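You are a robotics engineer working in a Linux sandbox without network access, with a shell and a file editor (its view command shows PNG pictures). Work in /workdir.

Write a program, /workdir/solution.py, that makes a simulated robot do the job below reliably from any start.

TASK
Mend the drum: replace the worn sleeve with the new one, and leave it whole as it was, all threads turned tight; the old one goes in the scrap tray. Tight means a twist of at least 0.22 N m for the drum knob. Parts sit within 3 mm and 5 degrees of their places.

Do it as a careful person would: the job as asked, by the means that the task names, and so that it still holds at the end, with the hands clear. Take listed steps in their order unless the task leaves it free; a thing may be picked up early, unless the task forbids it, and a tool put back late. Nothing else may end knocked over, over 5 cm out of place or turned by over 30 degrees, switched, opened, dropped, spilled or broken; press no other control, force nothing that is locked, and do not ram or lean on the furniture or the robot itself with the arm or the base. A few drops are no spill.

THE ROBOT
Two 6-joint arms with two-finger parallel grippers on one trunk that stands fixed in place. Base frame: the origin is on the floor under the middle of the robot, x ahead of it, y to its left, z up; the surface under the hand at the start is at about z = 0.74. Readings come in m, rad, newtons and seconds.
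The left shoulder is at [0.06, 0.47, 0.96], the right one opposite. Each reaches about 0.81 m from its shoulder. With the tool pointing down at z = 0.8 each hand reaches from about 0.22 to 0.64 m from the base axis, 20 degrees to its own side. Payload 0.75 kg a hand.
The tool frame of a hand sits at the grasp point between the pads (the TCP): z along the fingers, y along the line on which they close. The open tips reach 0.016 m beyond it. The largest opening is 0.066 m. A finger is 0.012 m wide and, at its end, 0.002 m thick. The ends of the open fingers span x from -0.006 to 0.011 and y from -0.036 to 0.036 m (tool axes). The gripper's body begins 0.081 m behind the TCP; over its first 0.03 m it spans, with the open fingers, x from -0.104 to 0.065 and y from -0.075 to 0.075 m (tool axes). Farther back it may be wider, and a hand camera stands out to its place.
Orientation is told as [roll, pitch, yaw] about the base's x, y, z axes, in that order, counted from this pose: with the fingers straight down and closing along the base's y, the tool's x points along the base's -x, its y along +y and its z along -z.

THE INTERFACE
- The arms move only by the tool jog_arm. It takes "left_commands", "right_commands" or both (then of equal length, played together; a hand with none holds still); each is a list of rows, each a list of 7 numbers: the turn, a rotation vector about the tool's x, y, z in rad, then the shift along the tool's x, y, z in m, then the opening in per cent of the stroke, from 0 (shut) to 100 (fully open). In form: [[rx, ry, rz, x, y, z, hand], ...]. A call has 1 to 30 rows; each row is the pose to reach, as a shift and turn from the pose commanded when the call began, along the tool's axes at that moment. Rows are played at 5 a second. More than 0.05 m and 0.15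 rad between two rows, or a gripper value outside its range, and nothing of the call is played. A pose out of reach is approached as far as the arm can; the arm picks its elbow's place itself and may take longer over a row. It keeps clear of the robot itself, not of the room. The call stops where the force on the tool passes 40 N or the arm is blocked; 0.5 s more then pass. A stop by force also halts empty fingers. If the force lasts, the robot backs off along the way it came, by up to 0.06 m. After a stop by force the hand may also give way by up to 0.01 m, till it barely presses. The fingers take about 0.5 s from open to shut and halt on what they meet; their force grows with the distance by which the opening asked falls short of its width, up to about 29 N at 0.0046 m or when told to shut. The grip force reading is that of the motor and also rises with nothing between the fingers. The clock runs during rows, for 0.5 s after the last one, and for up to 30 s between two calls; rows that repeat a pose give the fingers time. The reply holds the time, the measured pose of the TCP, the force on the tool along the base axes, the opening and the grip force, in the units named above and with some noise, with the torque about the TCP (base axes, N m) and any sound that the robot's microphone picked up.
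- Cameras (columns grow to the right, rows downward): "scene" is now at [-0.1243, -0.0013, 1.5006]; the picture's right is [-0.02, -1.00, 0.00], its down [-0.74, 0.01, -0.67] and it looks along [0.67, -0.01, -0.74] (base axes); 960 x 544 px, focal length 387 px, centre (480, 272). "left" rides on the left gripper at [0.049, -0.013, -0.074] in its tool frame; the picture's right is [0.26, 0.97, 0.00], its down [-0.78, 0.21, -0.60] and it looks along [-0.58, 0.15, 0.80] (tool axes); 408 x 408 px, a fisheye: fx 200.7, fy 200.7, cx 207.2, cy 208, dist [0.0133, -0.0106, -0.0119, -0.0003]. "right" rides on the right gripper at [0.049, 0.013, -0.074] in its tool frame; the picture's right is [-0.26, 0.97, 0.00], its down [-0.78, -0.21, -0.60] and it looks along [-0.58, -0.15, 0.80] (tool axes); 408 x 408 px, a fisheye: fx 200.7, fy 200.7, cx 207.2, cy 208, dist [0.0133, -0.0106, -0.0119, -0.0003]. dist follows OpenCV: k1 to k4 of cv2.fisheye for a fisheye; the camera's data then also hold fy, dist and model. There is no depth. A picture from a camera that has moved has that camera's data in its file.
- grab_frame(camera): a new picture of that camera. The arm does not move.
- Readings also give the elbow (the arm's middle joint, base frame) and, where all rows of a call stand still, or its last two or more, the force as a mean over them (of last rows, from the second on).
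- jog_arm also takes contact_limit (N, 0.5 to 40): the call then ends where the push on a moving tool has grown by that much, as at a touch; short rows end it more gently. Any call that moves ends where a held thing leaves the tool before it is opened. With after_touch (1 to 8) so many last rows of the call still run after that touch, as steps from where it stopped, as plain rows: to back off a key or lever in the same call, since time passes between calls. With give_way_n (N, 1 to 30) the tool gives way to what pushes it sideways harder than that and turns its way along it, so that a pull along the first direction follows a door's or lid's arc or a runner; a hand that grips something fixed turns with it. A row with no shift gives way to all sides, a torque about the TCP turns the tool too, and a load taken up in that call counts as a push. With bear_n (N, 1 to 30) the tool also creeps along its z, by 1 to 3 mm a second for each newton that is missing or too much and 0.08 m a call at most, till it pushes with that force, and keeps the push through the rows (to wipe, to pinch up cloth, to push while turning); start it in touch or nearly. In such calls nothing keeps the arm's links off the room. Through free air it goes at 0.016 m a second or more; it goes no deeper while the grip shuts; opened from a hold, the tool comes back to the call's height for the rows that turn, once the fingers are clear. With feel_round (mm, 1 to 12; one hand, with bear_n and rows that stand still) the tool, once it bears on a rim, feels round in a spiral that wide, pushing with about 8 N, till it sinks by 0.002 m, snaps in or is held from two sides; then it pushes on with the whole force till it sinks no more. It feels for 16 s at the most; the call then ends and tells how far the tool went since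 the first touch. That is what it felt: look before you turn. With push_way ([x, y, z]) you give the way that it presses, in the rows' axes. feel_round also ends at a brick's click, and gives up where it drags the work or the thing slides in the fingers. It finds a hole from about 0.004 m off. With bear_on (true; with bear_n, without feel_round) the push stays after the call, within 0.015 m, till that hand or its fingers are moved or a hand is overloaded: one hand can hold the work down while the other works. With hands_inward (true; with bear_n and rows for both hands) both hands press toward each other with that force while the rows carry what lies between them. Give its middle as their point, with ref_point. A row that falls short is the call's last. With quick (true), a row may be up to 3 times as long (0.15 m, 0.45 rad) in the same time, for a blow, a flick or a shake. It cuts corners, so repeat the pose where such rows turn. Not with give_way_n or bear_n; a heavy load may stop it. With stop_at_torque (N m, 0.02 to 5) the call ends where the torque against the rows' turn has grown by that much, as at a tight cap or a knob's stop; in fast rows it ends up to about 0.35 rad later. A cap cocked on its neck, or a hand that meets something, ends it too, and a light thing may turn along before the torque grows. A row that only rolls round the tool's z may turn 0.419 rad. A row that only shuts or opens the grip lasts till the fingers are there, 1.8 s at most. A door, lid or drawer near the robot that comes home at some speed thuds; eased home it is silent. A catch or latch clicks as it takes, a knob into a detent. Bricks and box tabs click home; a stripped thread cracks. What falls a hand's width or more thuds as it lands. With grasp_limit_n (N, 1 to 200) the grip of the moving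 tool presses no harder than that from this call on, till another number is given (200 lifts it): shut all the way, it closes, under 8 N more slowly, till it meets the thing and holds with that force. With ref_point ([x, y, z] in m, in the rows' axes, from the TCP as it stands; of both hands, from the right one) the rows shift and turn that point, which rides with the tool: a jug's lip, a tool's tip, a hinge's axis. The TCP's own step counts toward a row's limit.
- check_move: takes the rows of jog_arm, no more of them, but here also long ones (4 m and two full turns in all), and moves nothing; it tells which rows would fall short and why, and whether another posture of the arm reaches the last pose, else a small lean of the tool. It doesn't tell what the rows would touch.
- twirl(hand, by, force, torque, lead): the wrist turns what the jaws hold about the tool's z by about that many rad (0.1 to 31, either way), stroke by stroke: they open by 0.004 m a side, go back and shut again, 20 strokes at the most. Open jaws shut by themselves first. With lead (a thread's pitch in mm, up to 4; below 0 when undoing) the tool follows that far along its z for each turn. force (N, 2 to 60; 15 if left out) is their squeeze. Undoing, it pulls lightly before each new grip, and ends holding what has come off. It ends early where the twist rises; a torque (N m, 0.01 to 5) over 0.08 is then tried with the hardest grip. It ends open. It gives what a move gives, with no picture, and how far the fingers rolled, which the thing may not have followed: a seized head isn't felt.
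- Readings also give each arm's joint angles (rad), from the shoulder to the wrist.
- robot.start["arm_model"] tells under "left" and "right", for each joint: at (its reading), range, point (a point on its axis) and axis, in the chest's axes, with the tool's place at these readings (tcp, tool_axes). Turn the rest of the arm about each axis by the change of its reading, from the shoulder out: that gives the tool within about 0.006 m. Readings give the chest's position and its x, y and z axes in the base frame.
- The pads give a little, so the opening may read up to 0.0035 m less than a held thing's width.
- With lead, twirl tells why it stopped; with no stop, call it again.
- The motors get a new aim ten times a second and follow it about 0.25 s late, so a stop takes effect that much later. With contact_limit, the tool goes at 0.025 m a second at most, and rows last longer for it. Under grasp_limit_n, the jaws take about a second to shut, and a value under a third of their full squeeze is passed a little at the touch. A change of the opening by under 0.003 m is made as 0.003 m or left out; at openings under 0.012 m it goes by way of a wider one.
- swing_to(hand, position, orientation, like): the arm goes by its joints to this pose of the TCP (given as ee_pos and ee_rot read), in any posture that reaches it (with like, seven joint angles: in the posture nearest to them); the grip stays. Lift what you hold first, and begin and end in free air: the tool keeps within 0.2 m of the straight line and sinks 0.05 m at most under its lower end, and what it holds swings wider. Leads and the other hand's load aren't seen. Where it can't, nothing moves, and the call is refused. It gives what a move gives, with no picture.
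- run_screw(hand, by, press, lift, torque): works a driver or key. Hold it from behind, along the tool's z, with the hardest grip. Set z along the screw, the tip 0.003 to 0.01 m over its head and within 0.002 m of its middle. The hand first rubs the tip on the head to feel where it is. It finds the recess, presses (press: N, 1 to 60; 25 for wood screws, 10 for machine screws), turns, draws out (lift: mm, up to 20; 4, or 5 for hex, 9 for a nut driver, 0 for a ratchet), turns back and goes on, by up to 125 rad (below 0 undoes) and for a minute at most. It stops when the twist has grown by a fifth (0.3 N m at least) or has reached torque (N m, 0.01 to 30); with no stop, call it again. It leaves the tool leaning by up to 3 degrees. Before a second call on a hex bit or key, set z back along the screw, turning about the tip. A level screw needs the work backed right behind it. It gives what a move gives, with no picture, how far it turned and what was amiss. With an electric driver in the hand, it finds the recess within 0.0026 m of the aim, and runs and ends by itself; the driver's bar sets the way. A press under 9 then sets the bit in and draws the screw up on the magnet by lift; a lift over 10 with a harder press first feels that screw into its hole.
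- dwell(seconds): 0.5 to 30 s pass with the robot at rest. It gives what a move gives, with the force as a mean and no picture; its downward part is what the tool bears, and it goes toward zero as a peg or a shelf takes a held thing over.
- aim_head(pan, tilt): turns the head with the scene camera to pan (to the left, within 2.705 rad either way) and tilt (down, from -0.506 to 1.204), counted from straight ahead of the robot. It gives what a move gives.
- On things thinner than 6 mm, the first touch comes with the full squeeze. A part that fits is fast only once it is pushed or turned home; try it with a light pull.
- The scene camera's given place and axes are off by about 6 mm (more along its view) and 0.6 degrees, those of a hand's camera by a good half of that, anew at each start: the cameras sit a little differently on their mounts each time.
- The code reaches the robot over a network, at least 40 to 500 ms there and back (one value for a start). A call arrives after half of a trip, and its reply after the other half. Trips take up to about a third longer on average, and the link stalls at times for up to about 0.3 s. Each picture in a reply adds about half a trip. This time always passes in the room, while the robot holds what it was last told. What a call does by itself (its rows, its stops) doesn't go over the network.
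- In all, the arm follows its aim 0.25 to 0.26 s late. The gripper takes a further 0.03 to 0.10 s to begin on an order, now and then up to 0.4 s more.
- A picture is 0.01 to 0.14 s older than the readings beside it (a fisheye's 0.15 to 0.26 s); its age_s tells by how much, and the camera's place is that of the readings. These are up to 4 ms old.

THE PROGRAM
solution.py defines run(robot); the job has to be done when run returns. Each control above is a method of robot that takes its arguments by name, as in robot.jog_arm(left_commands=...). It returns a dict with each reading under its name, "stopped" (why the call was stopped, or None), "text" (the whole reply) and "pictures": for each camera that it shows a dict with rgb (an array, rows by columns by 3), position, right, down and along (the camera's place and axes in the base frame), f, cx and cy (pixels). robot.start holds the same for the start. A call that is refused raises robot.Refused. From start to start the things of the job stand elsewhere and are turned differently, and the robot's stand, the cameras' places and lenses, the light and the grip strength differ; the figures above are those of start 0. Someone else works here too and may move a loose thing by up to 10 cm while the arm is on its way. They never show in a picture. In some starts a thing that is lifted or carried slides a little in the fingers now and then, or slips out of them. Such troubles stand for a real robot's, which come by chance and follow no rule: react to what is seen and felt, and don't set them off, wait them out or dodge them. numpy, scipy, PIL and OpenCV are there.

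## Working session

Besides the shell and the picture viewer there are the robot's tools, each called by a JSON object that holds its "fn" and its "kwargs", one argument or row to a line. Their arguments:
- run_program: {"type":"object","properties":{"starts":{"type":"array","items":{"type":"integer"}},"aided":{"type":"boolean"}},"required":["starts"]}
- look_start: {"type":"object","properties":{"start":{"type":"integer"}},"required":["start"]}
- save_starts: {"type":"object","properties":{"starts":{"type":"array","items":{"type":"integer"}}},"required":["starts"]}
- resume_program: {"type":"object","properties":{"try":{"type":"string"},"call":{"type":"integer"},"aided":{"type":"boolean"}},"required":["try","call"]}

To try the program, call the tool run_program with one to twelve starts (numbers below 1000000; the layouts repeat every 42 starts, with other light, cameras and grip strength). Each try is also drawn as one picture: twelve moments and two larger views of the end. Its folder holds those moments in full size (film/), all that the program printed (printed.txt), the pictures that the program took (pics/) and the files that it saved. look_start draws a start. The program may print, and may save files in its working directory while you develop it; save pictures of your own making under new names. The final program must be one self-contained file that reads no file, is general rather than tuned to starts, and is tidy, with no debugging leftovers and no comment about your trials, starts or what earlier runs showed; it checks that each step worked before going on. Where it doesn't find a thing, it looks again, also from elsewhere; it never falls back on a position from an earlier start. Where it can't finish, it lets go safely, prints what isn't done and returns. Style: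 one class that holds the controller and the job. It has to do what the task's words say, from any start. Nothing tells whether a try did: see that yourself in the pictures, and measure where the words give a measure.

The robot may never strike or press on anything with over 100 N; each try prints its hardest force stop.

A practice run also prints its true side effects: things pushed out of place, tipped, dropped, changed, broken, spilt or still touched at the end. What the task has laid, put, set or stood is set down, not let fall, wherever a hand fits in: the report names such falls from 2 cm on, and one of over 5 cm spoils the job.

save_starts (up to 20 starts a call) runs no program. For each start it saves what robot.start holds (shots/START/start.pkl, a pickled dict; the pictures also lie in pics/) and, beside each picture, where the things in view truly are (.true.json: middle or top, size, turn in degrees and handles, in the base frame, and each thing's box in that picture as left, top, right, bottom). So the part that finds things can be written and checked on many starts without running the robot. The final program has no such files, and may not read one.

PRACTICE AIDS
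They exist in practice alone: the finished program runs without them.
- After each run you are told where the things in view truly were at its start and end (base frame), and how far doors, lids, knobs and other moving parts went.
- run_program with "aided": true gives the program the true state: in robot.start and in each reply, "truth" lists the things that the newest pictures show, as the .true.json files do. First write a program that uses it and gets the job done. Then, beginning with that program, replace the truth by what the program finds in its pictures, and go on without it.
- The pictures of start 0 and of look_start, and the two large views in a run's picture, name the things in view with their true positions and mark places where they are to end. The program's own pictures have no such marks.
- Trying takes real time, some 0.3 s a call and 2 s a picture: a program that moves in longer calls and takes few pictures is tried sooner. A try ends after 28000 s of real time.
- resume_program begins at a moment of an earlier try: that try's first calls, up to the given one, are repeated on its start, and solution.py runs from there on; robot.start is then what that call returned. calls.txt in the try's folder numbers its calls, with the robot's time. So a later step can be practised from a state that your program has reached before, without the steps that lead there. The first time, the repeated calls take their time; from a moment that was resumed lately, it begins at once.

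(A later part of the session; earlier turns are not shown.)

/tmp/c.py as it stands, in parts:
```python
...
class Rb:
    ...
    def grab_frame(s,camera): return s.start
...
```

```bash
cd /workdir && cat > /tmp/seat.py <<'E'
import sys,glob,re
for f in sorted(glob.glob(f'/workdir/runs/{sys.argv[1]}_*/notes.txt')):
    print('==',f); last=None; tot=0; key=None
    for l in open(f):
        if 'PHASE' in l or 'LEAN' in l or 'FINAL' in l or 'TROUBLE' in l: print(l.strip()[:100]); continue
        if ' TQ ' not in l: continue
        w=l.split(); tag=w[3]; tw=float(w[5]); rel=float(w[7]); k=tuple(w[9:12]+w[13:15])
        if last is not None: tot+=(rel-last+(60 if tag.startswith('undo') else 300))%360-(60 if tag.startswith('undo') else 300)
        last=rel
        if tag!='undo' and float(k[0])<0.883 and (k!=key or tag not in('run',) or tw>0.2): print('  ',w[0],tag,tw,'tot',tot,*k,'flyaw',w[15],'post',w[17],'Fz',w[19])
        key=k
E
python /tmp/seat.py 050
```

```text
== /workdir/runs/050_start0/notes.txt
36 t59 LEAN 0.0
   37 before -0.02 tot 0 0.88 0.869 0.892 0.864 0.869 flyaw 0 post -106.0 Fz 6.9
   45 gripped 0.06 tot 0.0 0.88 0.869 0.892 0.864 0.869 flyaw 0 post -106.0 Fz -0.8
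   47 wind 0.09 tot 0.0 0.88 0.869 0.892 0.864 0.869 flyaw 0 post -106.0 Fz -2.8
   49 wind 0.2 tot 0.0 0.88 0.869 0.892 0.864 0.869 flyaw 0 post -107.0 Fz -2.9
   51 wind 0.11 tot -1.0 0.88 0.869 0.892 0.864 0.869 flyaw 0 post -107.0 Fz -0.7
   53 wind 0.16 tot -1.0 0.88 0.869 0.892 0.864 0.869 flyaw 0 post -107.0 Fz -1.3
   55 wind 0.15 tot -2.0 0.88 0.869 0.892 0.864 0.869 flyaw 0 post -107.0 Fz -1.7
55 t73 PHASE from start
   74 run 0.1 tot -15.0 0.88 0.868 0.892 0.863 0.868 flyaw 0 post -107.0 Fz 14.4
   76 run 0.1 tot -27.0 0.88 0.868 0.891 0.863 0.868 flyaw 0 post -107.0 Fz 16.8
   92 run 0.07 tot -137.0 0.879 0.868 0.891 0.863 0.868 flyaw 0 post -107.0 Fz 15.0
   94 runSTOP -0.03 tot -140.0 0.879 0.868 0.891 0.863 0.868 flyaw 0 post -107.0 Fz 2.9
   97 wind 0.23 tot -140.0 0.879 0.868 0.891 0.863 0.868 flyaw 0 post -107.0 Fz 14.1
   99 wind 0.49 tot -140.0 0.879 0.868 0.891 0.863 0.868 flyaw 0 post -107.0 Fz 9.5
   101 wind 0.59 tot -140.0 0.879 0.868 0.891 0.863 0.868 flyaw 0 post -107.0 Fz 9.1
105 t121 FINAL -0.001063702145494172
   106 end 0.01 tot -140.0 0.88 0.868 0.891 0.863 0.868 flyaw 0 post -107.0 Fz -10.2
257 t315 PHASE no flange
   364 run 0.03 tot 859.0 0.882 0.871 0.894 0.755 0.76 flyaw 18 post -107.0 Fz 15.7
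   380 run 0.03 tot 745.0 0.882 0.87 0.894 0.755 0.76 flyaw 18 post -107.0 Fz 13.3
   389 run 0.03 tot 731.0 0.882 0.87 0.893 0.755 0.76 flyaw 18 post -107.0 Fz 17.7
   405 run 0.04 tot 618.0 0.881 0.87 0.893 0.755 0.76 flyaw 18 post -107.0 Fz 15.7
   421 run 0.06 tot 505.0 0.881 0.869 0.893 0.755 0.76 flyaw 18 post -107.0 Fz 12.0
   430 run 0.02 tot 491.0 0.881 0.869 0.892 0.755 0.76 flyaw 18 post -107.0 Fz 17.2
   446 run 0.11 tot 378.0 0.88 0.869 0.892 0.755 0.76 flyaw 18 post -107.0 Fz 18.6
   458 run 0.23 tot 294.0 0.88 0.869 0.892 0.755 0.76 flyaw 18 post -107.0 Fz 13.5
   460 run 0.35 tot 281.0 0.88 0.869 0.892 0.755 0.76 flyaw 18 post -107.0 Fz 12.7
   462 runSTOP 0.01 tot 276.0 0.88 0.869 0.892 0.755 0.76 flyaw 19 post -108.0 Fz 0.3
   465 wind 0.39 tot 276.0 0.88 0.869 0.892 0.755 0.76 flyaw 19 post -108.0 Fz 12.8
   467 wind 0.52 tot 276.0 0.88 0.869 0.892 0.755 0.76 flyaw 19 post -108.0 Fz 13.6
   469 wind 0.7 tot 275.0 0.88 0.869 0.892 0.755 0.76 flyaw 19 post -108.0 Fz 10.6
473 t538 FINAL -0.0007884869342379974
   474 end -0.06 tot 276.0 0.88 0.869 0.892 0.755 0.76 flyaw 19 post -108.0 Fz -11.1
618 t728 PHASE flange
   723 run 0.07 tot 1114.0 0.882 0.871 0.894 0.864 0.869 flyaw 10 post -108.0 Fz 14.7
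   739 run 0.08 tot 1000.0 0.882 0.87 0.894 0.864 0.869 flyaw 9 post -108.0 Fz 12.1
   741 run 0.05 tot 986.0 0.882 0.87 0.893 0.864 0.869 flyaw 9 post -108.0 Fz 12.8
   764 run 0.09 tot 874.0 0.881 0.87 0.893 0.864 0.869 flyaw 9 post -108.0 Fz 15.6
   780 run 0.12 tot 760.0 0.881 0.869 0.893 0.864 0.869 flyaw 9 post -108.0 Fz 13.2
   782 run 0.06 tot 746.0 0.881 0.869 0.892 0.864 0.869 flyaw 9 post -108.0 Fz 11.2
   808 run 0.07 tot 634.0 0.88 0.869 0.892 0.864 0.869 flyaw 9 post -108.0 Fz 19.3
   824 run 0.11 tot 520.0 0.88 0.868 0.892 0.863 0.868 flyaw 9 post -108.0 Fz 16.1
   826 run 0.09 tot 507.0 0.88 0.868 0.891 0.863 0.868 flyaw 9 post -108.0 Fz 10.4
   849 run 0.09 tot 395.0 0.879 0.868 0.891 0.863 0.868 flyaw 9 post -108.0 Fz 16.5
   851 runSTOP 0.06 tot 389.0 0.88 0.868 0.891 0.863 0.868 flyaw 8 post -108.0 Fz 0.1
   854 wind 0.35 tot 389.0 0.879 0.868 0.891 0.863 0.868 flyaw 8 post -108.0 Fz 11.8
   856 wind 0.52 tot 390.0 0.879 0.868 0.891 0.863 0.868 flyaw 9 post -109.0 Fz 9.8
   858 wind 0.82 tot 390.0 0.879 0.868 0.891 0.863 0.868 flyaw 9 post -109.0 Fz 11.8
862 t967 FINAL -0.0010320572164307928
   863 end -0.0 tot 390.0 0.88 0.868 0.891 0.863 0.868 flyaw 9 post -109.0 Fz -9.3
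== /workdir/runs/050_start35/notes.txt
36 t60 LEAN 0.0
   37 before -0.06 tot 0 0.88 0.869 0.892 0.864 0.869 flyaw 0 post -133.0 Fz 5.3
   47 gripped 0.07 tot 1.0 0.88 0.869 0.892 0.864 0.869 flyaw 0 post -133.0 Fz 4.0
   49 wind 0.17 tot 0.0 0.88 0.869 0.892 0.864 0.869 flyaw 0 post -133.0 Fz 3.4
   51 wind 0.23 tot 0.0 0.88 0.869 0.892 0.864 0.869 flyaw 0 post -133.0 Fz 3.7
   53 wind 0.16 tot -2.0 0.88 0.869 0.892 0.864 0.869 flyaw 0 post -133.0 Fz 5.7
   55 wind 0.14 tot -2.0 0.88 0.869 0.892 0.864 0.869 flyaw 0 post -133.0 Fz 3.8
   57 wind 0.04 tot -4.0 0.88 0.869 0.892 0.863 0.868 flyaw 0 post -133.0 Fz 0.6
57 t75 PHASE from start
   76 run 0.2 tot -16.0 0.88 0.868 0.891 0.863 0.868 flyaw 0 post -133.0 Fz 22.4
   94 run 0.36 tot -140.0 0.879 0.868 0.891 0.863 0.868 flyaw 0 post -133.0 Fz 12.9
   97 wind 0.16 tot -140.0 0.879 0.868 0.891 0.863 0.868 flyaw 0 post -133.0 Fz 22.5
   99 wind 0.33 tot -140.0 0.879 0.868 0.891 0.863 0.868 flyaw 0 post -133.0 Fz 22.5
   101 wind 0.52 tot -140.0 0.879 0.868 0.891 0.863 0.868 flyaw 0 post -133.0 Fz 17.4
   103 wind 0.6 tot -140.0 0.879 0.868 0.891 0.863 0.868 flyaw 0 post -133.0 Fz 18.3
107 t120 FINAL -0.00117709305637409
   108 end 0.03 tot -139.0 0.88 0.868 0.891 0.863 0.868 flyaw 0 post -133.0 Fz -8.5
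262 t311 PHASE no flange
   363 run 0.06 tot 926.0 0.882 0.871 0.894 0.755 0.76 flyaw 0 post -133.0 Fz 20.3
   381 run 0.08 tot 799.0 0.882 0.87 0.893 0.755 0.76 flyaw 0 post -133.0 Fz 16.5
   406 run 0.0 tot 686.0 0.881 0.87 0.893 0.755 0.76 flyaw 0 post -133.0 Fz 13.8
   424 run 0.04 tot 558.0 0.881 0.869 0.892 0.755 0.76 flyaw 0 post -133.0 Fz 15.7
   448 run 0.04 tot 446.0 0.88 0.869 0.892 0.755 0.76 flyaw 0 post -133.0 Fz 17.9
   464 run 0.37 tot 334.0 0.88 0.869 0.892 0.755 0.76 flyaw 0 post -133.0 Fz 17.5
   467 wind 0.13 tot 334.0 0.88 0.868 0.892 0.755 0.76 flyaw 0 post -133.0 Fz 20.8
   469 wind 0.22 tot 334.0 0.88 0.868 0.892 0.755 0.76 flyaw 0 post -133.0 Fz 22.3
   471 wind 0.31 tot 334.0 0.88 0.869 0.892 0.755 0.76 flyaw 0 post -133.0 Fz 19.2
   473 wind 0.35 tot 333.0 0.88 0.869 0.892 0.755 0.76 flyaw 0 post -133.0 Fz 18.1
   475 wind 0.32 tot 332.0 0.88 0.869 0.892 0.755 0.76 flyaw 0 post -133.0 Fz 16.3
   477 wind 0.33 tot 331.0 0.88 0.869 0.892 0.755 0.76 flyaw 0 post -133.0 Fz 15.6
   479 wind 0.41 tot 330.0 0.88 0.869 0.892 0.755 0.76 flyaw 0 post -133.0 Fz 17.4
   481 wind 0.49 tot 330.0 0.88 0.869 0.892 0.755 0.76 flyaw 0 post -133.0 Fz 17.2
   483 wind 0.58 tot 330.0 0.88 0.869 0.892 0.755 0.76 flyaw 0 post -133.0 Fz 19.2
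487 t517 FINAL -0.0010069573213896121
   488 end 0.01 tot 330.0 0.88 0.869 0.892 0.755 0.76 flyaw 0 post -133.0 Fz -7.8
652 t726 PHASE flange
   757 run -0.01 tot 1394.0 0.882 0.871 0.894 0.864 0.869 flyaw -11 post -135.0 Fz 16.2
   773 run 0.08 tot 1281.0 0.882 0.87 0.894 0.864 0.869 flyaw -11 post -135.0 Fz 15.0
   775 run 0.11 tot 1267.0 0.882 0.87 0.893 0.864 0.869 flyaw -11 post -135.0 Fz 14.9
   801 run 0.04 tot 1154.0 0.881 0.87 0.893 0.864 0.869 flyaw -11 post -135.0 Fz 12.7
   817 run 0.05 tot 1041.0 0.881 0.869 0.893 0.864 0.869 flyaw -11 post -135.0 Fz 14.6
   819 run 0.03 tot 1026.0 0.881 0.869 0.892 0.864 0.869 flyaw -11 post -135.0 Fz 16.3
   842 run 0.03 tot 913.0 0.88 0.869 0.892 0.864 0.869 flyaw -11 post -135.0 Fz 18.2
   856 run 0.03 tot 814.0 0.88 0.869 0.892 0.863 0.868 flyaw -11 post -135.0 Fz 15.2
   858 run 0.07 tot 800.0 0.88 0.868 0.892 0.863 0.868 flyaw -11 post -135.0 Fz 16.9
   860 run -0.03 tot 787.0 0.88 0.868 0.891 0.863 0.868 flyaw -11 post -135.0 Fz 12.9
   887 run 0.09 tot 675.0 0.879 0.868 0.891 0.863 0.868 flyaw -11 post -135.0 Fz 14.6
   891 runSTOP -0.09 tot 659.0 0.88 0.868 0.891 0.863 0.868 flyaw -11 post -135.0 Fz -0.6
   894 wind 0.18 tot 659.0 0.879 0.868 0.891 0.863 0.868 flyaw -11 post -135.0 Fz 15.7
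   896 wind 0.36 tot 659.0 0.879 0.868 0.891 0.863 0.868 flyaw -12 post -135.0 Fz 9.6
   898 wind 0.66 tot 659.0 0.879 0.868 0.891 0.863 0.868 flyaw -12 post -135.0 Fz 8.6
   900 wind 0.76 tot 658.0 0.879 0.868 0.891 0.863 0.868 flyaw -12 post -135.0 Fz 8.5
904 t958 FINAL -0.001192706905228491
   905 end 0.01 tot 659.0 0.88 0.868 0.891 0.863 0.868 flyaw -12 post -135.0 Fz -8.3
== /workdir/runs/050_start39/notes.txt
36 t55 LEAN 0.0
   37 before -0.01 tot 0 0.88 0.869 0.892 0.864 0.869 flyaw 0 post -111.0 Fz 7.1
   47 gripped 0.03 tot 0.0 0.88 0.869 0.892 0.864 0.869 flyaw 0 post -111.0 Fz 1.0
   49 wind 0.16 tot 0.0 0.88 0.869 0.892 0.864 0.869 flyaw 0 post -111.0 Fz 0.2
   51 wind 0.18 tot -1.0 0.88 0.869 0.892 0.864 0.869 flyaw 0 post -111.0 Fz 0.6
   53 wind 0.25 tot -2.0 0.88 0.869 0.892 0.864 0.869 flyaw 0 post -111.0 Fz -4.9
   55 wind 0.06 tot -3.0 0.88 0.869 0.892 0.864 0.869 flyaw 0 post -111.0 Fz 0.0
   57 wind 0.22 tot -3.0 0.88 0.869 0.892 0.864 0.869 flyaw 0 post -111.0 Fz -1.2
57 t70 PHASE from start
   75 run 0.2 tot -16.0 0.88 0.868 0.892 0.864 0.869 flyaw 0 post -111.0 Fz 11.9
   77 run 0.11 tot -30.0 0.88 0.868 0.891 0.863 0.868 flyaw 0 post -111.0 Fz 11.1
   93 run 0.07 tot -140.0 0.879 0.868 0.891 0.863 0.868 flyaw 0 post -111.0 Fz 9.8
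   95 runSTOP -0.11 tot -138.0 0.879 0.868 0.891 0.863 0.868 flyaw -1 post -111.0 Fz 3.0
   98 wind 0.11 tot -138.0 0.879 0.868 0.891 0.863 0.868 flyaw 0 post -111.0 Fz 11.8
   100 wind 0.15 tot -139.0 0.879 0.868 0.891 0.863 0.868 flyaw 0 post -111.0 Fz 13.5
   102 wind 0.12 tot -141.0 0.879 0.868 0.891 0.863 0.868 flyaw 0 post -111.0 Fz 12.7
   104 wind 0.27 tot -141.0 0.879 0.868 0.891 0.863 0.868 flyaw 0 post -111.0 Fz 12.5
   106 wind 0.5 tot -140.0 0.879 0.868 0.891 0.863 0.868 flyaw 0 post -112.0 Fz 5.2
   108 wind 0.81 tot -140.0 0.88 0.868 0.891 0.863 0.868 flyaw 0 post -112.0 Fz -0.5
112 t118 FINAL -0.0014185384510209675
   113 end -0.0 tot -140.0 0.88 0.868 0.891 0.863 0.868 flyaw 0 post -112.0 Fz -8.8
288 t327 PHASE no flange
   399 run 0.08 tot 787.0 0.882 0.87 0.893 0.755 0.76 flyaw -20 post -111.0 Fz 16.2
   409 run 0.06 tot 547.0 0.881 0.869 0.892 0.755 0.76 flyaw -20 post -111.0 Fz 12.7
   433 run 0.07 tot 434.0 0.88 0.869 0.892 0.755 0.76 flyaw -20 post -111.0 Fz 14.4
   447 run 0.33 tot 336.0 0.88 0.869 0.892 0.755 0.76 flyaw -20 post -111.0 Fz 9.1
   449 runSTOP -0.41 tot 336.0 0.88 0.869 0.892 0.755 0.76 flyaw -15 post -116.0 Fz 2.1
   452 wind -0.05 tot 336.0 0.88 0.869 0.892 0.755 0.76 flyaw -15 post -116.0 Fz 2.7
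   454 wind 0.13 tot 336.0 0.88 0.869 0.892 0.755 0.76 flyaw -15 post -116.0 Fz 3.0
   456 wind 0.37 tot 336.0 0.88 0.869 0.892 0.755 0.76 flyaw -15 post -116.0 Fz 10.0
   458 wind 0.34 tot 335.0 0.88 0.869 0.892 0.755 0.76 flyaw -15 post -116.0 Fz 13.1
   460 wind 0.39 tot 334.0 0.88 0.869 0.892 0.755 0.76 flyaw -15 post -116.0 Fz 12.2
   462 wind 0.67 tot 334.0 0.88 0.869 0.892 0.755 0.76 flyaw -15 post -116.0 Fz 12.7
   464 wind 0.77 tot 334.0 0.88 0.869 0.892 0.755 0.76 flyaw -15 post -116.0 Fz 12.3
468 t514 FINAL 0.0009439876324988661
   469 end 0.01 tot 334.0 0.88 0.869 0.892 0.755 0.76 flyaw -15 post -116.0 Fz -7.3
630 t711 PHASE flange
   754 run 0.05 tot 1146.0 0.882 0.871 0.894 0.864 0.869 flyaw -2 post -117.0 Fz 16.9
   770 run 0.09 tot 1033.0 0.882 0.87 0.894 0.864 0.869 flyaw -2 post -117.0 Fz 9.7
   781 run 0.07 tot 1019.0 0.882 0.87 0.893 0.864 0.869 flyaw -2 post -117.0 Fz 18.4
   797 run 0.09 tot 906.0 0.881 0.87 0.893 0.864 0.869 flyaw -2 post -117.0 Fz 12.5
   813 run 0.05 tot 793.0 0.881 0.869 0.893 0.864 0.869 flyaw -2 post -117.0 Fz 11.1
   825 run 0.07 tot 780.0 0.881 0.869 0.892 0.864 0.869 flyaw -3 post -117.0 Fz 10.2
   841 run 0.09 tot 666.0 0.88 0.869 0.892 0.864 0.869 flyaw -3 post -117.0 Fz 6.8
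   855 run 0.1 tot 567.0 0.88 0.869 0.892 0.863 0.868 flyaw -3 post -117.0 Fz 7.8
   857 run 0.19 tot 553.0 0.88 0.868 0.892 0.863 0.868 flyaw -3 post -117.0 Fz 11.7
   867 run 0.08 tot 540.0 0.88 0.868 0.891 0.863 0.868 flyaw -3 post -117.0 Fz 12.1
   883 run 0.07 tot 427.0 0.879 0.868 0.891 0.863 0.868 flyaw -3 post -117.0 Fz 6.5
   885 runSTOP -0.08 tot 426.0 0.879 0.868 0.891 0.863 0.868 flyaw -2 post -119.0 Fz 8.5
   888 wind 0.09 tot 425.0 0.879 0.868 0.891 0.863 0.868 flyaw -2 post -119.0 Fz 13.6
   890 wind 0.12 tot 425.0 0.879 0.868 0.891 0.863 0.868 flyaw -2 post -119.0 Fz 10.7
   892 wind 0.07 tot 424.0 0.879 0.868 0.891 0.863 0.868 flyaw -2 post -119.0 Fz 5.6
   894 wind 0.26 tot 423.0 0.879 0.868 0.891 0.863 0.868 flyaw -2 post -119.0 Fz 5.6
   896 wind 0.57 tot 423.0 0.879 0.868 0.891 0.863 0.868 flyaw -2 post -119.0 Fz 5.4
   898 wind 0.69 tot 423.0 0.879 0.868 0.891 0.863 0.868 flyaw -3 post -119.0 Fz 4.9
902 t956 FINAL -0.0016226650244227092
   903 end 0.02 tot 423.0 0.88 0.868 0.891 0.863 0.868 flyaw -3 post -119.0 Fz -8.7
== /workdir/runs/050_start41/notes.txt
36 t57 LEAN 0.0
   37 before 0.05 tot 0 0.88 0.869 0.892 0.864 0.869 flyaw 0 post -123.0 Fz 1.5
   45 gripped -0.1 tot 0.0 0.88 0.869 0.892 0.864 0.869 flyaw 0 post -123.0 Fz -0.1
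   47 wind 0.12 tot 0.0 0.88 0.869 0.892 0.864 0.869 flyaw 0 post -123.0 Fz 0.9
   49 wind 0.2 tot 0.0 0.88 0.869 0.892 0.864 0.869 flyaw 0 post -123.0 Fz -0.3
   51 wind 0.16 tot -1.0 0.88 0.869 0.892 0.864 0.869 flyaw 0 post -123.0 Fz -0.7
   53 wind 0.21 tot -2.0 0.88 0.869 0.892 0.864 0.869 flyaw 0 post -123.0 Fz -0.5
   55 wind 0.2 tot -3.0 0.88 0.869 0.892 0.864 0.869 flyaw 0 post -123.0 Fz -1.3
55 t70 PHASE from start
   73 run 0.08 tot -16.0 0.88 0.868 0.892 0.863 0.869 flyaw 0 post -123.0 Fz 16.7
   75 run 0.11 tot -29.0 0.88 0.868 0.891 0.863 0.868 flyaw 0 post -123.0 Fz 11.8
   91 run 0.43 tot -140.0 0.879 0.868 0.891 0.863 0.868 flyaw 0 post -123.0 Fz 12.6
   94 wind 0.27 tot -140.0 0.879 0.868 0.891 0.863 0.868 flyaw 0 post -123.0 Fz 22.0
   96 wind 0.44 tot -140.0 0.879 0.868 0.891 0.863 0.868 flyaw 0 post -123.0 Fz 20.8
   98 wind 0.5 tot -140.0 0.879 0.868 0.891 0.863 0.868 flyaw 0 post -123.0 Fz 21.9
   100 wind 0.04 tot -140.0 0.879 0.868 0.891 0.863 0.868 flyaw 0 post -124.0 Fz 10.6
   102 wind 0.16 tot -140.0 0.879 0.868 0.891 0.863 0.868 flyaw 0 post -124.0 Fz 12.4
   104 wind 0.36 tot -140.0 0.879 0.868 0.891 0.863 0.868 flyaw 0 post -124.0 Fz 12.0
   106 wind 0.64 tot -140.0 0.879 0.868 0.891 0.863 0.868 flyaw 0 post -124.0 Fz 19.0
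   108 wind 0.8 tot -140.0 0.879 0.868 0.891 0.863 0.868 flyaw 0 post -124.0 Fz 17.2
112 t118 FINAL -0.0012586462886977068
   113 end -0.05 tot -140.0 0.88 0.868 0.891 0.863 0.868 flyaw 0 post -124.0 Fz -8.8
261 t296 PHASE no flange
   369 run 0.05 tot 899.0 0.882 0.871 0.894 0.755 0.76 flyaw 2 post -125.0 Fz 14.5
   385 run 0.04 tot 786.0 0.882 0.87 0.894 0.755 0.76 flyaw 2 post -125.0 Fz 12.7
   394 run 0.05 tot 773.0 0.882 0.87 0.893 0.755 0.76 flyaw 2 post -125.0 Fz 17.8
   410 run 0.1 tot 660.0 0.881 0.87 0.893 0.755 0.76 flyaw 2 post -125.0 Fz 12.2
   426 run 0.03 tot 546.0 0.881 0.869 0.892 0.755 0.76 flyaw 2 post -125.0 Fz 13.2
   451 run 0.09 tot 419.0 0.88 0.869 0.892 0.755 0.76 flyaw 2 post -125.0 Fz 16.5
   465 run 0.34 tot 321.0 0.88 0.869 0.892 0.755 0.76 flyaw 2 post -125.0 Fz 14.2
   467 runSTOP -0.27 tot 316.0 0.88 0.869 0.892 0.755 0.76 flyaw 5 post -128.0 Fz 1.0
   470 wind 0.1 tot 316.0 0.88 0.868 0.892 0.755 0.76 flyaw 5 post -128.0 Fz 11.0
   472 wind 0.4 tot 316.0 0.88 0.868 0.892 0.755 0.76 flyaw 5 post -128.0 Fz 14.3
   474 wind 0.59 tot 316.0 0.88 0.869 0.892 0.755 0.76 flyaw 5 post -128.0 Fz 11.1
   476 wind 0.64 tot 316.0 0.88 0.869 0.892 0.755 0.76 flyaw 5 post -128.0 Fz 11.4
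480 t498 FINAL -0.00075125683898708
   481 end -0.05 tot 316.0 0.88 0.869 0.892 0.755 0.76 flyaw 5 post -128.0 Fz -9.2
632 t680 PHASE flange
   736 run 0.08 tot 1157.0 0.882 0.871 0.894 0.864 0.869 flyaw 3 post -128.0 Fz 13.8
   752 run 0.07 tot 1043.0 0.882 0.87 0.893 0.864 0.869 flyaw 3 post -128.0 Fz 12.6
   777 run 0.04 tot 916.0 0.881 0.87 0.893 0.864 0.869 flyaw 3 post -128.0 Fz 15.7
   793 run 0.09 tot 803.0 0.881 0.869 0.893 0.864 0.869 flyaw 3 post -128.0 Fz 12.3
   795 run 0.06 tot 789.0 0.881 0.869 0.892 0.864 0.869 flyaw 3 post -128.0 Fz 11.7
   818 run 0.08 tot 677.0 0.88 0.869 0.892 0.864 0.869 flyaw 3 post -128.0 Fz 14.5
   832 run 0.1 tot 577.0 0.88 0.869 0.892 0.863 0.868 flyaw 3 post -128.0 Fz 9.8
   834 run 0.1 tot 564.0 0.88 0.868 0.892 0.863 0.868 flyaw 3 post -128.0 Fz 13.2
   836 run 0.18 tot 550.0 0.88 0.868 0.891 0.863 0.868 flyaw 3 post -128.0 Fz 19.2
   859 run 0.06 tot 437.0 0.879 0.868 0.891 0.863 0.868 flyaw 3 post -128.0 Fz 13.8
   861 runSTOP -0.13 tot 432.0 0.879 0.868 0.891 0.863 0.868 flyaw 3 post -128.0 Fz -0.2
   864 wind 0.26 tot 432.0 0.879 0.868 0.891 0.863 0.868 flyaw 3 post -128.0 Fz 10.7
   866 wind 0.34 tot 432.0 0.879 0.868 0.891 0.863 0.868 flyaw 3 post -128.0 Fz 9.0
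   868 wind 0.63 tot 432.0 0.879 0.868 0.891 0.863 0.868 flyaw 3 post -128.0 Fz 10.5
   870 wind 0.78 tot 432.0 0.879 0.868 0.891 0.863 0.868 flyaw 3 post -128.0 Fz 9.0
874 t896 FINAL -0.0019277768303809784
   875 end -0.05 tot 433.0 0.88 0.868 0.891 0.863 0.868 flyaw 4 post -129.0 Fz -8.6
```

```bash
cd /workdir && rm -rf runs/050_*/pics; cat > dev/exp_prof.py <<'E'
HAND='left'
def run(robot):
    out=open('more.txt','w')
    def step(a,dz=0):
        r=robot.jog_arm(**{HAND+'_commands':[[0,0,a,0,0,dz,0]]})
        T={t['name']:t for t in (r.get('truth') or robot.grab_frame(camera=HAND)['truth']) if 'centre' in t}
        k,p,f=T['drum knob'],T['drum setting post'],T.get('thick alloy flange',{'centre':[0,0,0],'yaw':0})
        print(f"{a:+.3f} tw {r[HAND+'_torque'][2]:+.2f} rel {(k['yaw']-p['yaw']+180)%360-180:.0f} post {p['yaw']:.0f} z {k['centre'][2]} {k['foot_top_z']} fl {f['centre'][2]} {f['yaw']:.0f} Fz {r[HAND+'_wrist_force'][2]}",'T' if r.get('truth') else '',r['stopped'] or '',file=out,flush=True)
        return r[HAND+'_torque'][2]
    PLAN(step)
def PLAN(step):
    for i in range(75):
        if step(0.04)>0.6: break
    for i in range(80): step(-0.015 if i<10 else -0.04)
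E
cp dev/exp_prof.py solution.py
```

```text
(no output)
```

{"fn": "resume_program", "kwargs": {
  "try": "050_start41",
  "call": 45,
  "aided": true
}}

```text
start 41: the program ran to its end; ended at 140 s after 92 calls; force stops 0; side effects: drum knob is still touched; picture: runs/051_start41/film.png
truly, at the start (base frame, m): drum setting post middle [0.492, 0.226, 0.816], turned -123.0 degrees; wide steel flange middle [0.492, 0.226, 0.779], turned -123.0 degrees; new sleeve middle [0.365, 0.392, 0.769], turned -153.0 degrees; blue fine sleeve middle [0.492, 0.226, 0.839], turned -123.0 degrees; thick alloy flange middle [0.492, 0.226, 0.864], turned -123.0 degrees; drum knob middle [0.492, 0.226, 0.88], turned -123.0 degrees; worn sleeve middle [0.492, 0.226, 0.801], turned -123.0 degrees; scrap tray top [0.475, 0.019, 0.754], turned -86.0 degrees; scrap tray middle [0.475, 0.019, 0.764], turned -86.0 degrees; sanding drum parts board middle [0.398, 0.264, 0.745], turned -86.0 degrees
truly, at the end (base frame, m): drum setting post middle [0.502, 0.251, 0.83], turned -115.0 degrees; wide steel flange middle [0.502, 0.241, 0.794], turned -115.0 degrees; new sleeve middle [0.365, 0.393, 0.769], turned -153.0 degrees; blue fine sleeve middle [0.502, 0.257, 0.852], turned -115.0 degrees; thick alloy flange middle [0.503, 0.264, 0.876], turned -115.0 degrees; drum knob middle [0.503, 0.268, 0.892], turned -73.0 degrees; worn sleeve middle [0.502, 0.247, 0.816], turned -115.0 degrees; scrap tray top [0.475, 0.019, 0.754], turned -86.0 degrees; sanding drum parts board middle [0.398, 0.265, 0.745], turned -86.0 degrees; sanding drum leaflet middle [0.713, 0.093, 0.873], turned -87.0 degrees; scrap tray middle [0.475, 0.019, 0.764], turned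 -86.0 degrees; blue work t-shirt middle [0.712, 0.529, 0.784], its own corners (two of the hem, then the upper outer ends) [[0.618, 0.521, 0.743], [0.722, 0.547, 0.742], [0.631, 0.401, 0.752], [0.643, 0.589, 0.741]], the middle of its top edge [0.822, 0.497, 0.745], 12% lying open
```

```bash
cd /workdir && head -3 runs/051_start41/more.txt; awk '{printf "%s@%s/p%s/F%d  ", $3,$5,$7,$16; if (NR%8==0) print ""}' runs/051_start41/more.txt; cat >> solution.py <<'E'
def PLAN(step):
    for i in range(30): step(-0.015 if i<10 else -0.04)
    for i in range(35):
        if step(0.03)>0.6: break
E
```

```text
+0.040 tw +0.25 rel -1 post -123 z 0.88 [0.869, 0.892] fl 0.864 -123 Fz 0.8 T 
+0.040 tw +0.22 rel -3 post -123 z 0.88 [0.869, 0.892] fl 0.864 -123 Fz -0.3 T 
+0.040 tw +0.27 rel -5 post -123 z 0.88 [0.869, 0.892] fl 0.864 -123 Fz -0.8 T 
+0.25@-1/p-123/F0  +0.22@-3/p-123/F0  +0.27@-5/p-123/F0  +0.27@-7/p-123/F0  +0.32@-10/p-123/F0  +0.33@-12/p-123/F0  +0.40@-14/p-123/F0  +0.41@-16/p-123/F0  
+0.48@-18/p-123/F0  +0.54@-20/p-123/F0  +0.60@-22/p-123/F0  +0.66@-24/p-123/F-1  +0.50@-24/p-123/F-2  +0.28@-24/p-123/F-2  +0.07@-24/p-123/F-3  -0.24@-24/p-123/F-2  
-0.38@-24/p-123/F0  -0.53@-23/p-123/F0  -0.59@-23/p-123/F0  -0.54@-22/p-123/F0  -0.55@-21/p-123/F0  -0.41@-20/p-123/F0  -0.42@-17/p-123/F0  -0.28@-15/p-123/F0  
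-0.35@-13/p-123/F0  -0.34@-10/p-123/F0  -0.26@-8/p-123/F0  -0.21@-5/p-123/F0  -0.22@-3/p-123/F0  -0.16@-1/p-123/F0  -0.24@2/p-123/F0  -0.05@4/p-123/F0  
-0.13@6/p-123/F0  -0.07@9/p-123/F0  -0.18@11/p-123/F0  -0.09@14/p-124/F-5  -0.10@17/p-124/F-2  -0.10@19/p-124/F-2  -0.10@21/p-124/F-1  -0.08@23/p-124/F-1  
-0.16@25/p-124/F-1  -0.13@28/p-124/F0  -0.15@30/p-124/F-1  -0.11@30/p-124/F-1  -0.08@30/p-124/F0  -0.06@30/p-124/F0  -0.09@31/p-124/F0  -0.08@31/p-124/F0  
-0.12@32/p-124/F0  -0.08@31/p-123/F0  -0.09@31/p-123/F0  -0.13@31/p-123/F0  -0.10@32/p-123/F0  -0.06@32/p-123/F1  -0.09@33/p-123/F0  -0.10@33/p-123/F0  
-0.17@34/p-123/F1  -0.14@34/p-123/F1  -0.04@34/p-123/F0  -0.02@34/p-123/F-2  -0.14@35/p-123/F3  -0.12@35/p-123/F3  -0.02@35/p-122/F2  -0.18@36/p-122/F3  
-0.07@36/p-122/F3  -0.14@35/p-121/F4  -0.15@36/p-121/F4  -0.05@36/p-121/F1  -0.05@36/p-120/F3  -0.17@36/p-120/F5  -0.14@37/p-120/F5  -0.21@36/p-119/F7  
+0.05@36/p-119/F2  -0.20@37/p-119/F6  -0.23@37/p-119/F7  -0.16@38/p-119/F8  -0.16@38/p-119/F8  -0.12@39/p-119/F6  -0.21@39/p-119/F8  -0.15@39/p-118/F9  
-0.19@39/p-118/F9  -0.24@40/p-118/F9  -0.13@39/p-117/F11  -0.16@40/p-117/F11  -0.18@40/p-117/F12  -0.18@40/p-116/F12  +0.09@41/p-116/F9  -0.21@41/p-116/F12  
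-0.22@42/p-116/F13  -0.23@41/p-115/F13  -0.22@42/p-115/F15  -0.19@42/p-115/F15  
```

{"fn": "resume_program", "kwargs": {
  "try": "050_start41",
  "call": 476,
  "aided": true
}}

```text
start 41: the program ran to its end; ended at 541 s after 61 calls; force stops 0; side effects: drum knob is still touched; picture: runs/052_start41/film.png
truly, at the start (base frame, m): drum setting post middle [0.492, 0.226, 0.816], turned -123.0 degrees; wide steel flange middle [0.492, 0.226, 0.779], turned -123.0 degrees; new sleeve middle [0.365, 0.392, 0.769], turned -153.0 degrees; blue fine sleeve middle [0.492, 0.226, 0.839], turned -123.0 degrees; thick alloy flange middle [0.492, 0.226, 0.864], turned -123.0 degrees; drum knob middle [0.492, 0.226, 0.88], turned -123.0 degrees; worn sleeve middle [0.492, 0.226, 0.801], turned -123.0 degrees; scrap tray top [0.475, 0.019, 0.754], turned -86.0 degrees; scrap tray middle [0.475, 0.019, 0.764], turned -86.0 degrees; sanding drum parts board middle [0.398, 0.264, 0.745], turned -86.0 degrees
truly, at the end (base frame, m): drum setting post middle [0.498, 0.223, 0.816], turned -128.0 degrees; wide steel flange middle [0.498, 0.222, 0.779], turned -128.0 degrees; rubber drum core middle [0.498, 0.222, 0.82], turned -128.0 degrees; new sleeve middle [0.365, 0.392, 0.769], turned -153.0 degrees; blue fine sleeve middle [0.499, 0.222, 0.839], turned -128.0 degrees; thick alloy flange middle [0.374, 0.305, 0.755], turned -123.0 degrees; drum knob middle [0.498, 0.223, 0.88], turned -172.0 degrees; worn sleeve middle [0.499, 0.222, 0.801], turned -128.0 degrees; scrap tray top [0.475, 0.019, 0.754], turned -86.0 degrees; sanding drum parts board middle [0.399, 0.263, 0.745], turned -86.0 degrees; scrap tray middle [0.475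, 0.019, 0.764], turned -86.0 degrees; sanding drum leaflet middle [0.713, 0.093, 0.873], turned -87.0 degrees; blue work t-shirt middle [0.712, 0.529, 0.784], its own corners (two of the hem, then the upper outer ends) [[0.618, 0.521, 0.743], [0.722, 0.547, 0.742], [0.631, 0.401, 0.752], [0.643, 0.589, 0.741]], the middle of its top edge [0.822, 0.497, 0.745], 12% lying open
```

```bash
cd /workdir && awk '{printf "%s@%s/p%s/F%d  ", $3,$5,$7,$16; if (NR%8==0) print ""}' runs/052_start41/more.txt
```

```text
+0.49@-44/p-128/F12  +0.22@-44/p-128/F12  -0.01@-44/p-128/F12  -0.09@-44/p-128/F7  -0.27@-44/p-128/F7  -0.40@-44/p-128/F6  -0.38@-43/p-128/F6  -0.36@-42/p-128/F7  
-0.39@-41/p-128/F7  -0.38@-40/p-128/F6  -0.42@-39/p-128/F13  -0.34@-36/p-128/F8  -0.37@-34/p-128/F12  -0.34@-32/p-128/F13  -0.30@-30/p-128/F12  -0.22@-27/p-128/F9  
-0.29@-25/p-128/F13  -0.21@-22/p-128/F13  -0.14@-20/p-128/F8  -0.20@-17/p-128/F12  -0.11@-15/p-128/F9  -0.14@-13/p-128/F11  -0.06@-10/p-128/F9  -0.09@-8/p-128/F8  
-0.15@-6/p-128/F11  -0.06@-3/p-128/F7  -0.10@-1/p-128/F8  -0.07@1/p-128/F9  -0.09@3/p-128/F8  -0.15@6/p-128/F13  +0.07@5/p-128/F7  +0.06@3/p-128/F4  
-0.02@2/p-128/F6  +0.04@0/p-128/F6  +0.03@-2/p-128/F5  +0.03@-4/p-128/F4  +0.05@-5/p-128/F5  +0.05@-7/p-128/F4  +0.03@-9/p-128/F4  +0.01@-11/p-128/F4  
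+0.03@-12/p-128/F4  +0.02@-14/p-128/F4  +0.06@-16/p-128/F5  +0.04@-18/p-128/F3  +0.09@-19/p-128/F3  +0.11@-21/p-128/F4  +0.10@-23/p-128/F3  +0.16@-24/p-128/F9  
+0.18@-26/p-128/F5  +0.18@-28/p-128/F7  +0.18@-29/p-128/F6  +0.21@-31/p-128/F6  +0.29@-32/p-128/F12  +0.34@-34/p-128/F2  +0.27@-35/p-128/F3  +0.36@-37/p-128/F0  
+0.41@-38/p-128/F0  +0.37@-40/p-128/F13  +0.30@-42/p-128/F12  +0.39@-43/p-128/F5  +0.61@-44/p-128/F2  
```

```bash
cd /workdir && head -34 runs/051_start41/more.txt | awk 'NR%2==0'; cp dev/exp_prof.py solution.py; cat >> solution.py <<'E'
def PLAN(step):
    step(0); step(0)
    for i in range(12): step(-0.015)
    for i in range(12): step(-0.04)
    for i in range(16): step(-0.15)
    for i in range(80):
        if step(0.04)>0.6: break
    for i in range(12): step(-0.015)
E
grep -E "^(87[0-5]) " runs/050_start41/plays.txt | sed -E 's/ a0 .* p \[/ p [/' | cut -c1-200;  grep -E "^(8[67][0-9]) .*wind \[" runs/050_start41/notes.txt
```

```text
+0.040 tw +0.22 rel -3 post -123 z 0.88 [0.869, 0.892] fl 0.864 -123 Fz -0.3 T 
+0.040 tw +0.27 rel -7 post -123 z 0.88 [0.869, 0.892] fl 0.864 -123 Fz -0.3 T 
+0.040 tw +0.33 rel -12 post -123 z 0.88 [0.869, 0.892] fl 0.864 -123 Fz 0.8 T 
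+0.040 tw +0.41 rel -16 post -123 z 0.88 [0.869, 0.892] fl 0.864 -123 Fz -0.4 T 
+0.040 tw +0.54 rel -20 post -123 z 0.88 [0.869, 0.892] fl 0.864 -123 Fz 0.2 T 
+0.040 tw +0.66 rel -24 post -123 z 0.88 [0.868, 0.892] fl 0.864 -123 Fz -1.3 T 
-0.015 tw +0.28 rel -24 post -123 z 0.88 [0.868, 0.892] fl 0.864 -123 Fz -2.0 T 
-0.015 tw -0.24 rel -24 post -123 z 0.88 [0.868, 0.892] fl 0.864 -123 Fz -2.2 T 
-0.015 tw -0.53 rel -23 post -123 z 0.88 [0.868, 0.892] fl 0.864 -123 Fz 0.2 T 
-0.015 tw -0.54 rel -22 post -123 z 0.88 [0.868, 0.892] fl 0.864 -123 Fz 0.5 T 
-0.015 tw -0.41 rel -20 post -123 z 0.88 [0.868, 0.892] fl 0.864 -123 Fz -0.5 T 
-0.040 tw -0.28 rel -15 post -123 z 0.88 [0.869, 0.892] fl 0.864 -123 Fz 0.7 T 
-0.040 tw -0.34 rel -10 post -123 z 0.88 [0.869, 0.892] fl 0.864 -123 Fz 0.1 T 
-0.040 tw -0.21 rel -5 post -123 z 0.88 [0.869, 0.892] fl 0.864 -123 Fz -0.7 T 
-0.040 tw -0.16 rel -1 post -123 z 0.88 [0.869, 0.892] fl 0.864 -123 Fz 0.6 T 
-0.040 tw -0.05 rel 4 post -123 z 0.88 [0.869, 0.892] fl 0.864 -123 Fz 0.4 T 
-0.040 tw -0.07 rel 9 post -123 z 0.88 [0.869, 0.892] fl 0.864 -123 Fz 0.0 T 
871 t892.9 l 1 row [0. 0. 0. 0. 0. 0.] p [491.1 212.5 888.8] w 0.0655 F [-6.5, 3.0, -1.8] 
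872 t895.3 l 9 row [-30. -53. -55.  -6.   1. -67.] p [492.8 212.6 930.7] w 0.0655 F [1.0, 0.5, -8.0] 
870 t891 wind [0.   0.26 0.34 0.63 0.78] [491.2 212.6 888.7] [ 1.2 -0.9] roll -0.493 w 0.0355 Fz 9.0 Tz 0.78
```

{"fn": "resume_program", "kwargs": {
  "try": "050_start41",
  "call": 872,
  "aided": true
}}

```text
start 41: the program ran to its end; ended at 1003 s after 134 calls; force stops 0; side effects: none; picture: runs/053_start41/film.png
truly, at the start (base frame, m): drum setting post middle [0.492, 0.226, 0.816], turned -123.0 degrees; wide steel flange middle [0.492, 0.226, 0.779], turned -123.0 degrees; new sleeve middle [0.365, 0.392, 0.769], turned -153.0 degrees; blue fine sleeve middle [0.492, 0.226, 0.839], turned -123.0 degrees; thick alloy flange middle [0.492, 0.226, 0.864], turned -123.0 degrees; drum knob middle [0.492, 0.226, 0.88], turned -123.0 degrees; worn sleeve middle [0.492, 0.226, 0.801], turned -123.0 degrees; scrap tray top [0.475, 0.019, 0.754], turned -86.0 degrees; scrap tray middle [0.475, 0.019, 0.764], turned -86.0 degrees; sanding drum parts board middle [0.398, 0.264, 0.745], turned -86.0 degrees
truly, at the end (base frame, m): drum setting post middle [0.501, 0.221, 0.816], turned -129.0 degrees; wide steel flange middle [0.501, 0.221, 0.779], turned -128.0 degrees; rubber drum core middle [0.501, 0.221, 0.82], turned -128.0 degrees; new sleeve middle [0.365, 0.392, 0.769], turned -153.0 degrees; blue fine sleeve middle [0.502, 0.22, 0.839], turned -128.0 degrees; thick alloy flange middle [0.501, 0.221, 0.863], turned -125.0 degrees; drum knob middle [0.501, 0.221, 0.88], turned -56.0 degrees; worn sleeve middle [0.502, 0.22, 0.801], turned -128.0 degrees; scrap tray top [0.475, 0.019, 0.754], turned -86.0 degrees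; sanding drum parts board middle [0.4, 0.263, 0.745], turned -86.0 degrees; sanding drum leaflet middle [0.713, 0.093, 0.873], turned -87.0 degrees; scrap tray middle [0.475, 0.019, 0.764], turned -86.0 degrees; blue work t-shirt middle [0.712, 0.529, 0.784], its own corners (two of the hem, then the upper outer ends) [[0.618, 0.521, 0.743], [0.722, 0.547, 0.742], [0.631, 0.401, 0.752], [0.643, 0.589, 0.741]], the middle of its top edge [0.822, 0.497, 0.745], 12% lying open
```

```bash
cd /workdir && awk '{printf "%s@%s/p%s/F%d/%s  ", $3,$5,$7,$16,$13; if (NR%6==0) print ""}' runs/053_start41/more.txt
```

```text
+0.03@73/p-129/F-9/0.863  +0.02@73/p-129/F-9/0.863  -0.02@73/p-129/F-8/0.863  -0.03@73/p-129/F-8/0.863  +0.00@73/p-129/F-8/0.863  -0.03@73/p-129/F-8/0.863  
-0.03@73/p-129/F-7/0.863  +0.00@73/p-129/F-8/0.863  -0.02@73/p-129/F-7/0.863  -0.05@73/p-129/F-1/0.863  -0.01@73/p-129/F-1/0.863  -0.01@73/p-129/F-4/0.863  
-0.01@73/p-129/F-3/0.863  -0.04@73/p-129/F-3/0.863  -0.05@73/p-129/F-3/0.863  -0.04@73/p-129/F-3/0.863  -0.08@73/p-129/F0/0.863  -0.02@73/p-129/F-5/0.863  
-0.08@73/p-129/F0/0.863  -0.09@73/p-129/F1/0.863  -0.06@73/p-129/F0/0.863  -0.09@73/p-129/F0/0.863  -0.05@73/p-129/F-7/0.863  -0.02@73/p-129/F-4/0.863  
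-0.01@73/p-129/F-4/0.863  -0.04@73/p-129/F-3/0.863  -0.01@73/p-129/F-5/0.863  +0.00@73/p-129/F-2/0.863  -0.03@73/p-129/F-9/0.863  -0.02@73/p-129/F0/0.863  
-0.01@73/p-129/F-1/0.863  -0.07@73/p-129/F-2/0.863  -0.04@73/p-129/F0/0.863  -0.04@73/p-129/F-4/0.863  -0.05@73/p-129/F-5/0.863  -0.02@73/p-129/F-2/0.863  
-0.03@73/p-129/F-5/0.863  +0.00@73/p-129/F-6/0.863  -0.01@73/p-129/F-7/0.863  -0.03@73/p-129/F-2/0.863  -0.02@73/p-129/F-4/0.863  -0.06@73/p-129/F-1/0.863  
+0.01@73/p-129/F0/0.863  +0.08@73/p-129/F0/0.863  +0.01@73/p-129/F1/0.863  +0.07@73/p-129/F-1/0.863  +0.04@73/p-129/F-5/0.863  +0.06@73/p-129/F0/0.863  
+0.04@73/p-129/F-1/0.863  +0.04@73/p-129/F0/0.863  +0.03@73/p-129/F-1/0.863  +0.06@73/p-129/F0/0.863  -0.01@73/p-129/F-1/0.863  +0.04@73/p-129/F-2/0.863  
+0.06@73/p-129/F-1/0.863  +0.04@73/p-129/F0/0.863  +0.05@73/p-129/F-1/0.863  +0.04@73/p-129/F0/0.863  +0.06@73/p-129/F1/0.863  +0.03@73/p-129/F0/0.863  
+0.05@73/p-129/F-7/0.863  +0.06@73/p-129/F-2/0.863  +0.04@73/p-129/F-1/0.863  +0.06@73/p-129/F0/0.863  +0.06@73/p-129/F-4/0.863  +0.03@73/p-129/F1/0.863  
+0.07@73/p-129/F0/0.863  +0.05@73/p-129/F0/0.863  +0.02@73/p-129/F-2/0.863  +0.08@73/p-129/F-1/0.863  +0.04@73/p-129/F0/0.863  +0.05@73/p-129/F-3/0.863  
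+0.00@73/p-129/F0/0.863  +0.06@73/p-129/F-7/0.863  +0.00@73/p-129/F-1/0.863  +0.07@73/p-129/F-2/0.863  +0.05@73/p-129/F-2/0.863  +0.07@73/p-129/F-3/0.863  
+0.07@73/p-129/F-3/0.863  +0.03@73/p-129/F-3/0.863  +0.05@73/p-129/F-3/0.863  +0.05@73/p-129/F-3/0.863  +0.04@73/p-129/F-7/0.863  +0.02@73/p-129/F-5/0.863  
+0.00@73/p-129/F-2/0.863  +0.07@73/p-129/F-2/0.863  +0.05@73/p-129/F-4/0.863  +0.03@73/p-129/F-4/0.863  +0.07@73/p-129/F-5/0.863  +0.05@73/p-129/F-3/0.863  
+0.03@73/p-129/F-1/0.863  +0.06@73/p-129/F-1/0.863  +0.03@73/p-129/F-1/0.863  +0.02@73/p-129/F-2/0.863  +0.05@73/p-129/F-1/0.863  +0.08@73/p-129/F-1/0.863  
+0.06@73/p-129/F-2/0.863  +0.05@73/p-129/F-1/0.863  +0.08@73/p-129/F0/0.863  +0.07@73/p-129/F0/0.863  +0.06@73/p-129/F0/0.863  +0.06@73/p-129/F-2/0.863  
+0.02@73/p-129/F-6/0.863  +0.06@73/p-129/F-1/0.863  +0.07@73/p-129/F-1/0.863  +0.05@73/p-129/F-1/0.863  +0.03@73/p-129/F0/0.863  +0.04@73/p-129/F0/0.863  
+0.05@73/p-129/F-1/0.863  +0.05@73/p-129/F0/0.863  +0.04@73/p-129/F0/0.863  +0.07@73/p-129/F-2/0.863  +0.03@73/p-129/F-1/0.863  +0.05@73/p-129/F-3/0.863  
+0.05@73/p-129/F-3/0.863  +0.08@73/p-129/F-3/0.863  +0.05@73/p-129/F-2/0.863  +0.02@73/p-129/F-7/0.863  +0.04@73/p-129/F-4/0.863  -0.02@73/p-129/F-7/0.863  
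+0.03@73/p-129/F-1/0.863  +0.05@73/p-129/F-5/0.863  +0.01@73/p-129/F-6/0.863  -0.03@73/p-129/F-2/0.863  -0.01@73/p-129/F-6/0.863  -0.03@73/p-129/F-2/0.863  
-0.06@73/p-129/F0/0.863  -0.08@73/p-129/F-1/0.863  -0.07@73/p-129/F-3/0.863  -0.06@73/p-129/F0/0.863  -0.03@73/p-129/F-6/0.863  +0.00@73/p-129/F-7/0.863  
-0.04@73/p-129/F-3/0.863  -0.05@73/p-129/F0/0.863  
```

{"fn": "resume_program", "kwargs": {
  "try": "050_start41",
  "call": 871,
  "aided": true
}}

```text
start 41: the program ran to its end; ended at 988 s after 118 calls; force stops 0; side effects: drum top flange is still touched; drum knob is still touched; picture: runs/054_start41/film.png
truly, at the start (base frame, m): drum setting post middle [0.492, 0.226, 0.816], turned -123.0 degrees; wide steel flange middle [0.492, 0.226, 0.779], turned -123.0 degrees; new sleeve middle [0.365, 0.392, 0.769], turned -153.0 degrees; blue fine sleeve middle [0.492, 0.226, 0.839], turned -123.0 degrees; thick alloy flange middle [0.492, 0.226, 0.864], turned -123.0 degrees; drum knob middle [0.492, 0.226, 0.88], turned -123.0 degrees; worn sleeve middle [0.492, 0.226, 0.801], turned -123.0 degrees; scrap tray top [0.475, 0.019, 0.754], turned -86.0 degrees; scrap tray middle [0.475, 0.019, 0.764], turned -86.0 degrees; sanding drum parts board middle [0.398, 0.264, 0.745], turned -86.0 degrees
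truly, at the end (base frame, m): drum setting post middle [0.502, 0.22, 0.816], turned -128.0 degrees; wide steel flange middle [0.502, 0.22, 0.779], turned -128.0 degrees; rubber drum core middle [0.502, 0.22, 0.82], turned -128.0 degrees; new sleeve middle [0.365, 0.392, 0.769], turned -153.0 degrees; blue fine sleeve middle [0.503, 0.219, 0.839], turned -128.0 degrees; thick alloy flange middle [0.502, 0.22, 0.863], turned -125.0 degrees; drum knob middle [0.502, 0.22, 0.88], turned -24.0 degrees; worn sleeve middle [0.503, 0.219, 0.801], turned -128.0 degrees; scrap tray top [0.476, 0.019, 0.754], turned -86.0 degrees; sanding drum parts board middle [0.4, 0.263, 0.745], turned -86.0 degrees; scrap tray middle [0.476, 0.019, 0.764], turned -86.0 degrees; sanding drum leaflet middle [0.713, 0.093, 0.873], turned -87.0 degrees; blue work t-shirt middle [0.712, 0.529, 0.784], its own corners (two of the hem, then the upper outer ends) [[0.618, 0.521, 0.743], [0.722, 0.547, 0.742], [0.631, 0.401, 0.752], [0.643, 0.589, 0.741]], the middle of its top edge [0.822, 0.497, 0.745], 12% lying open
```

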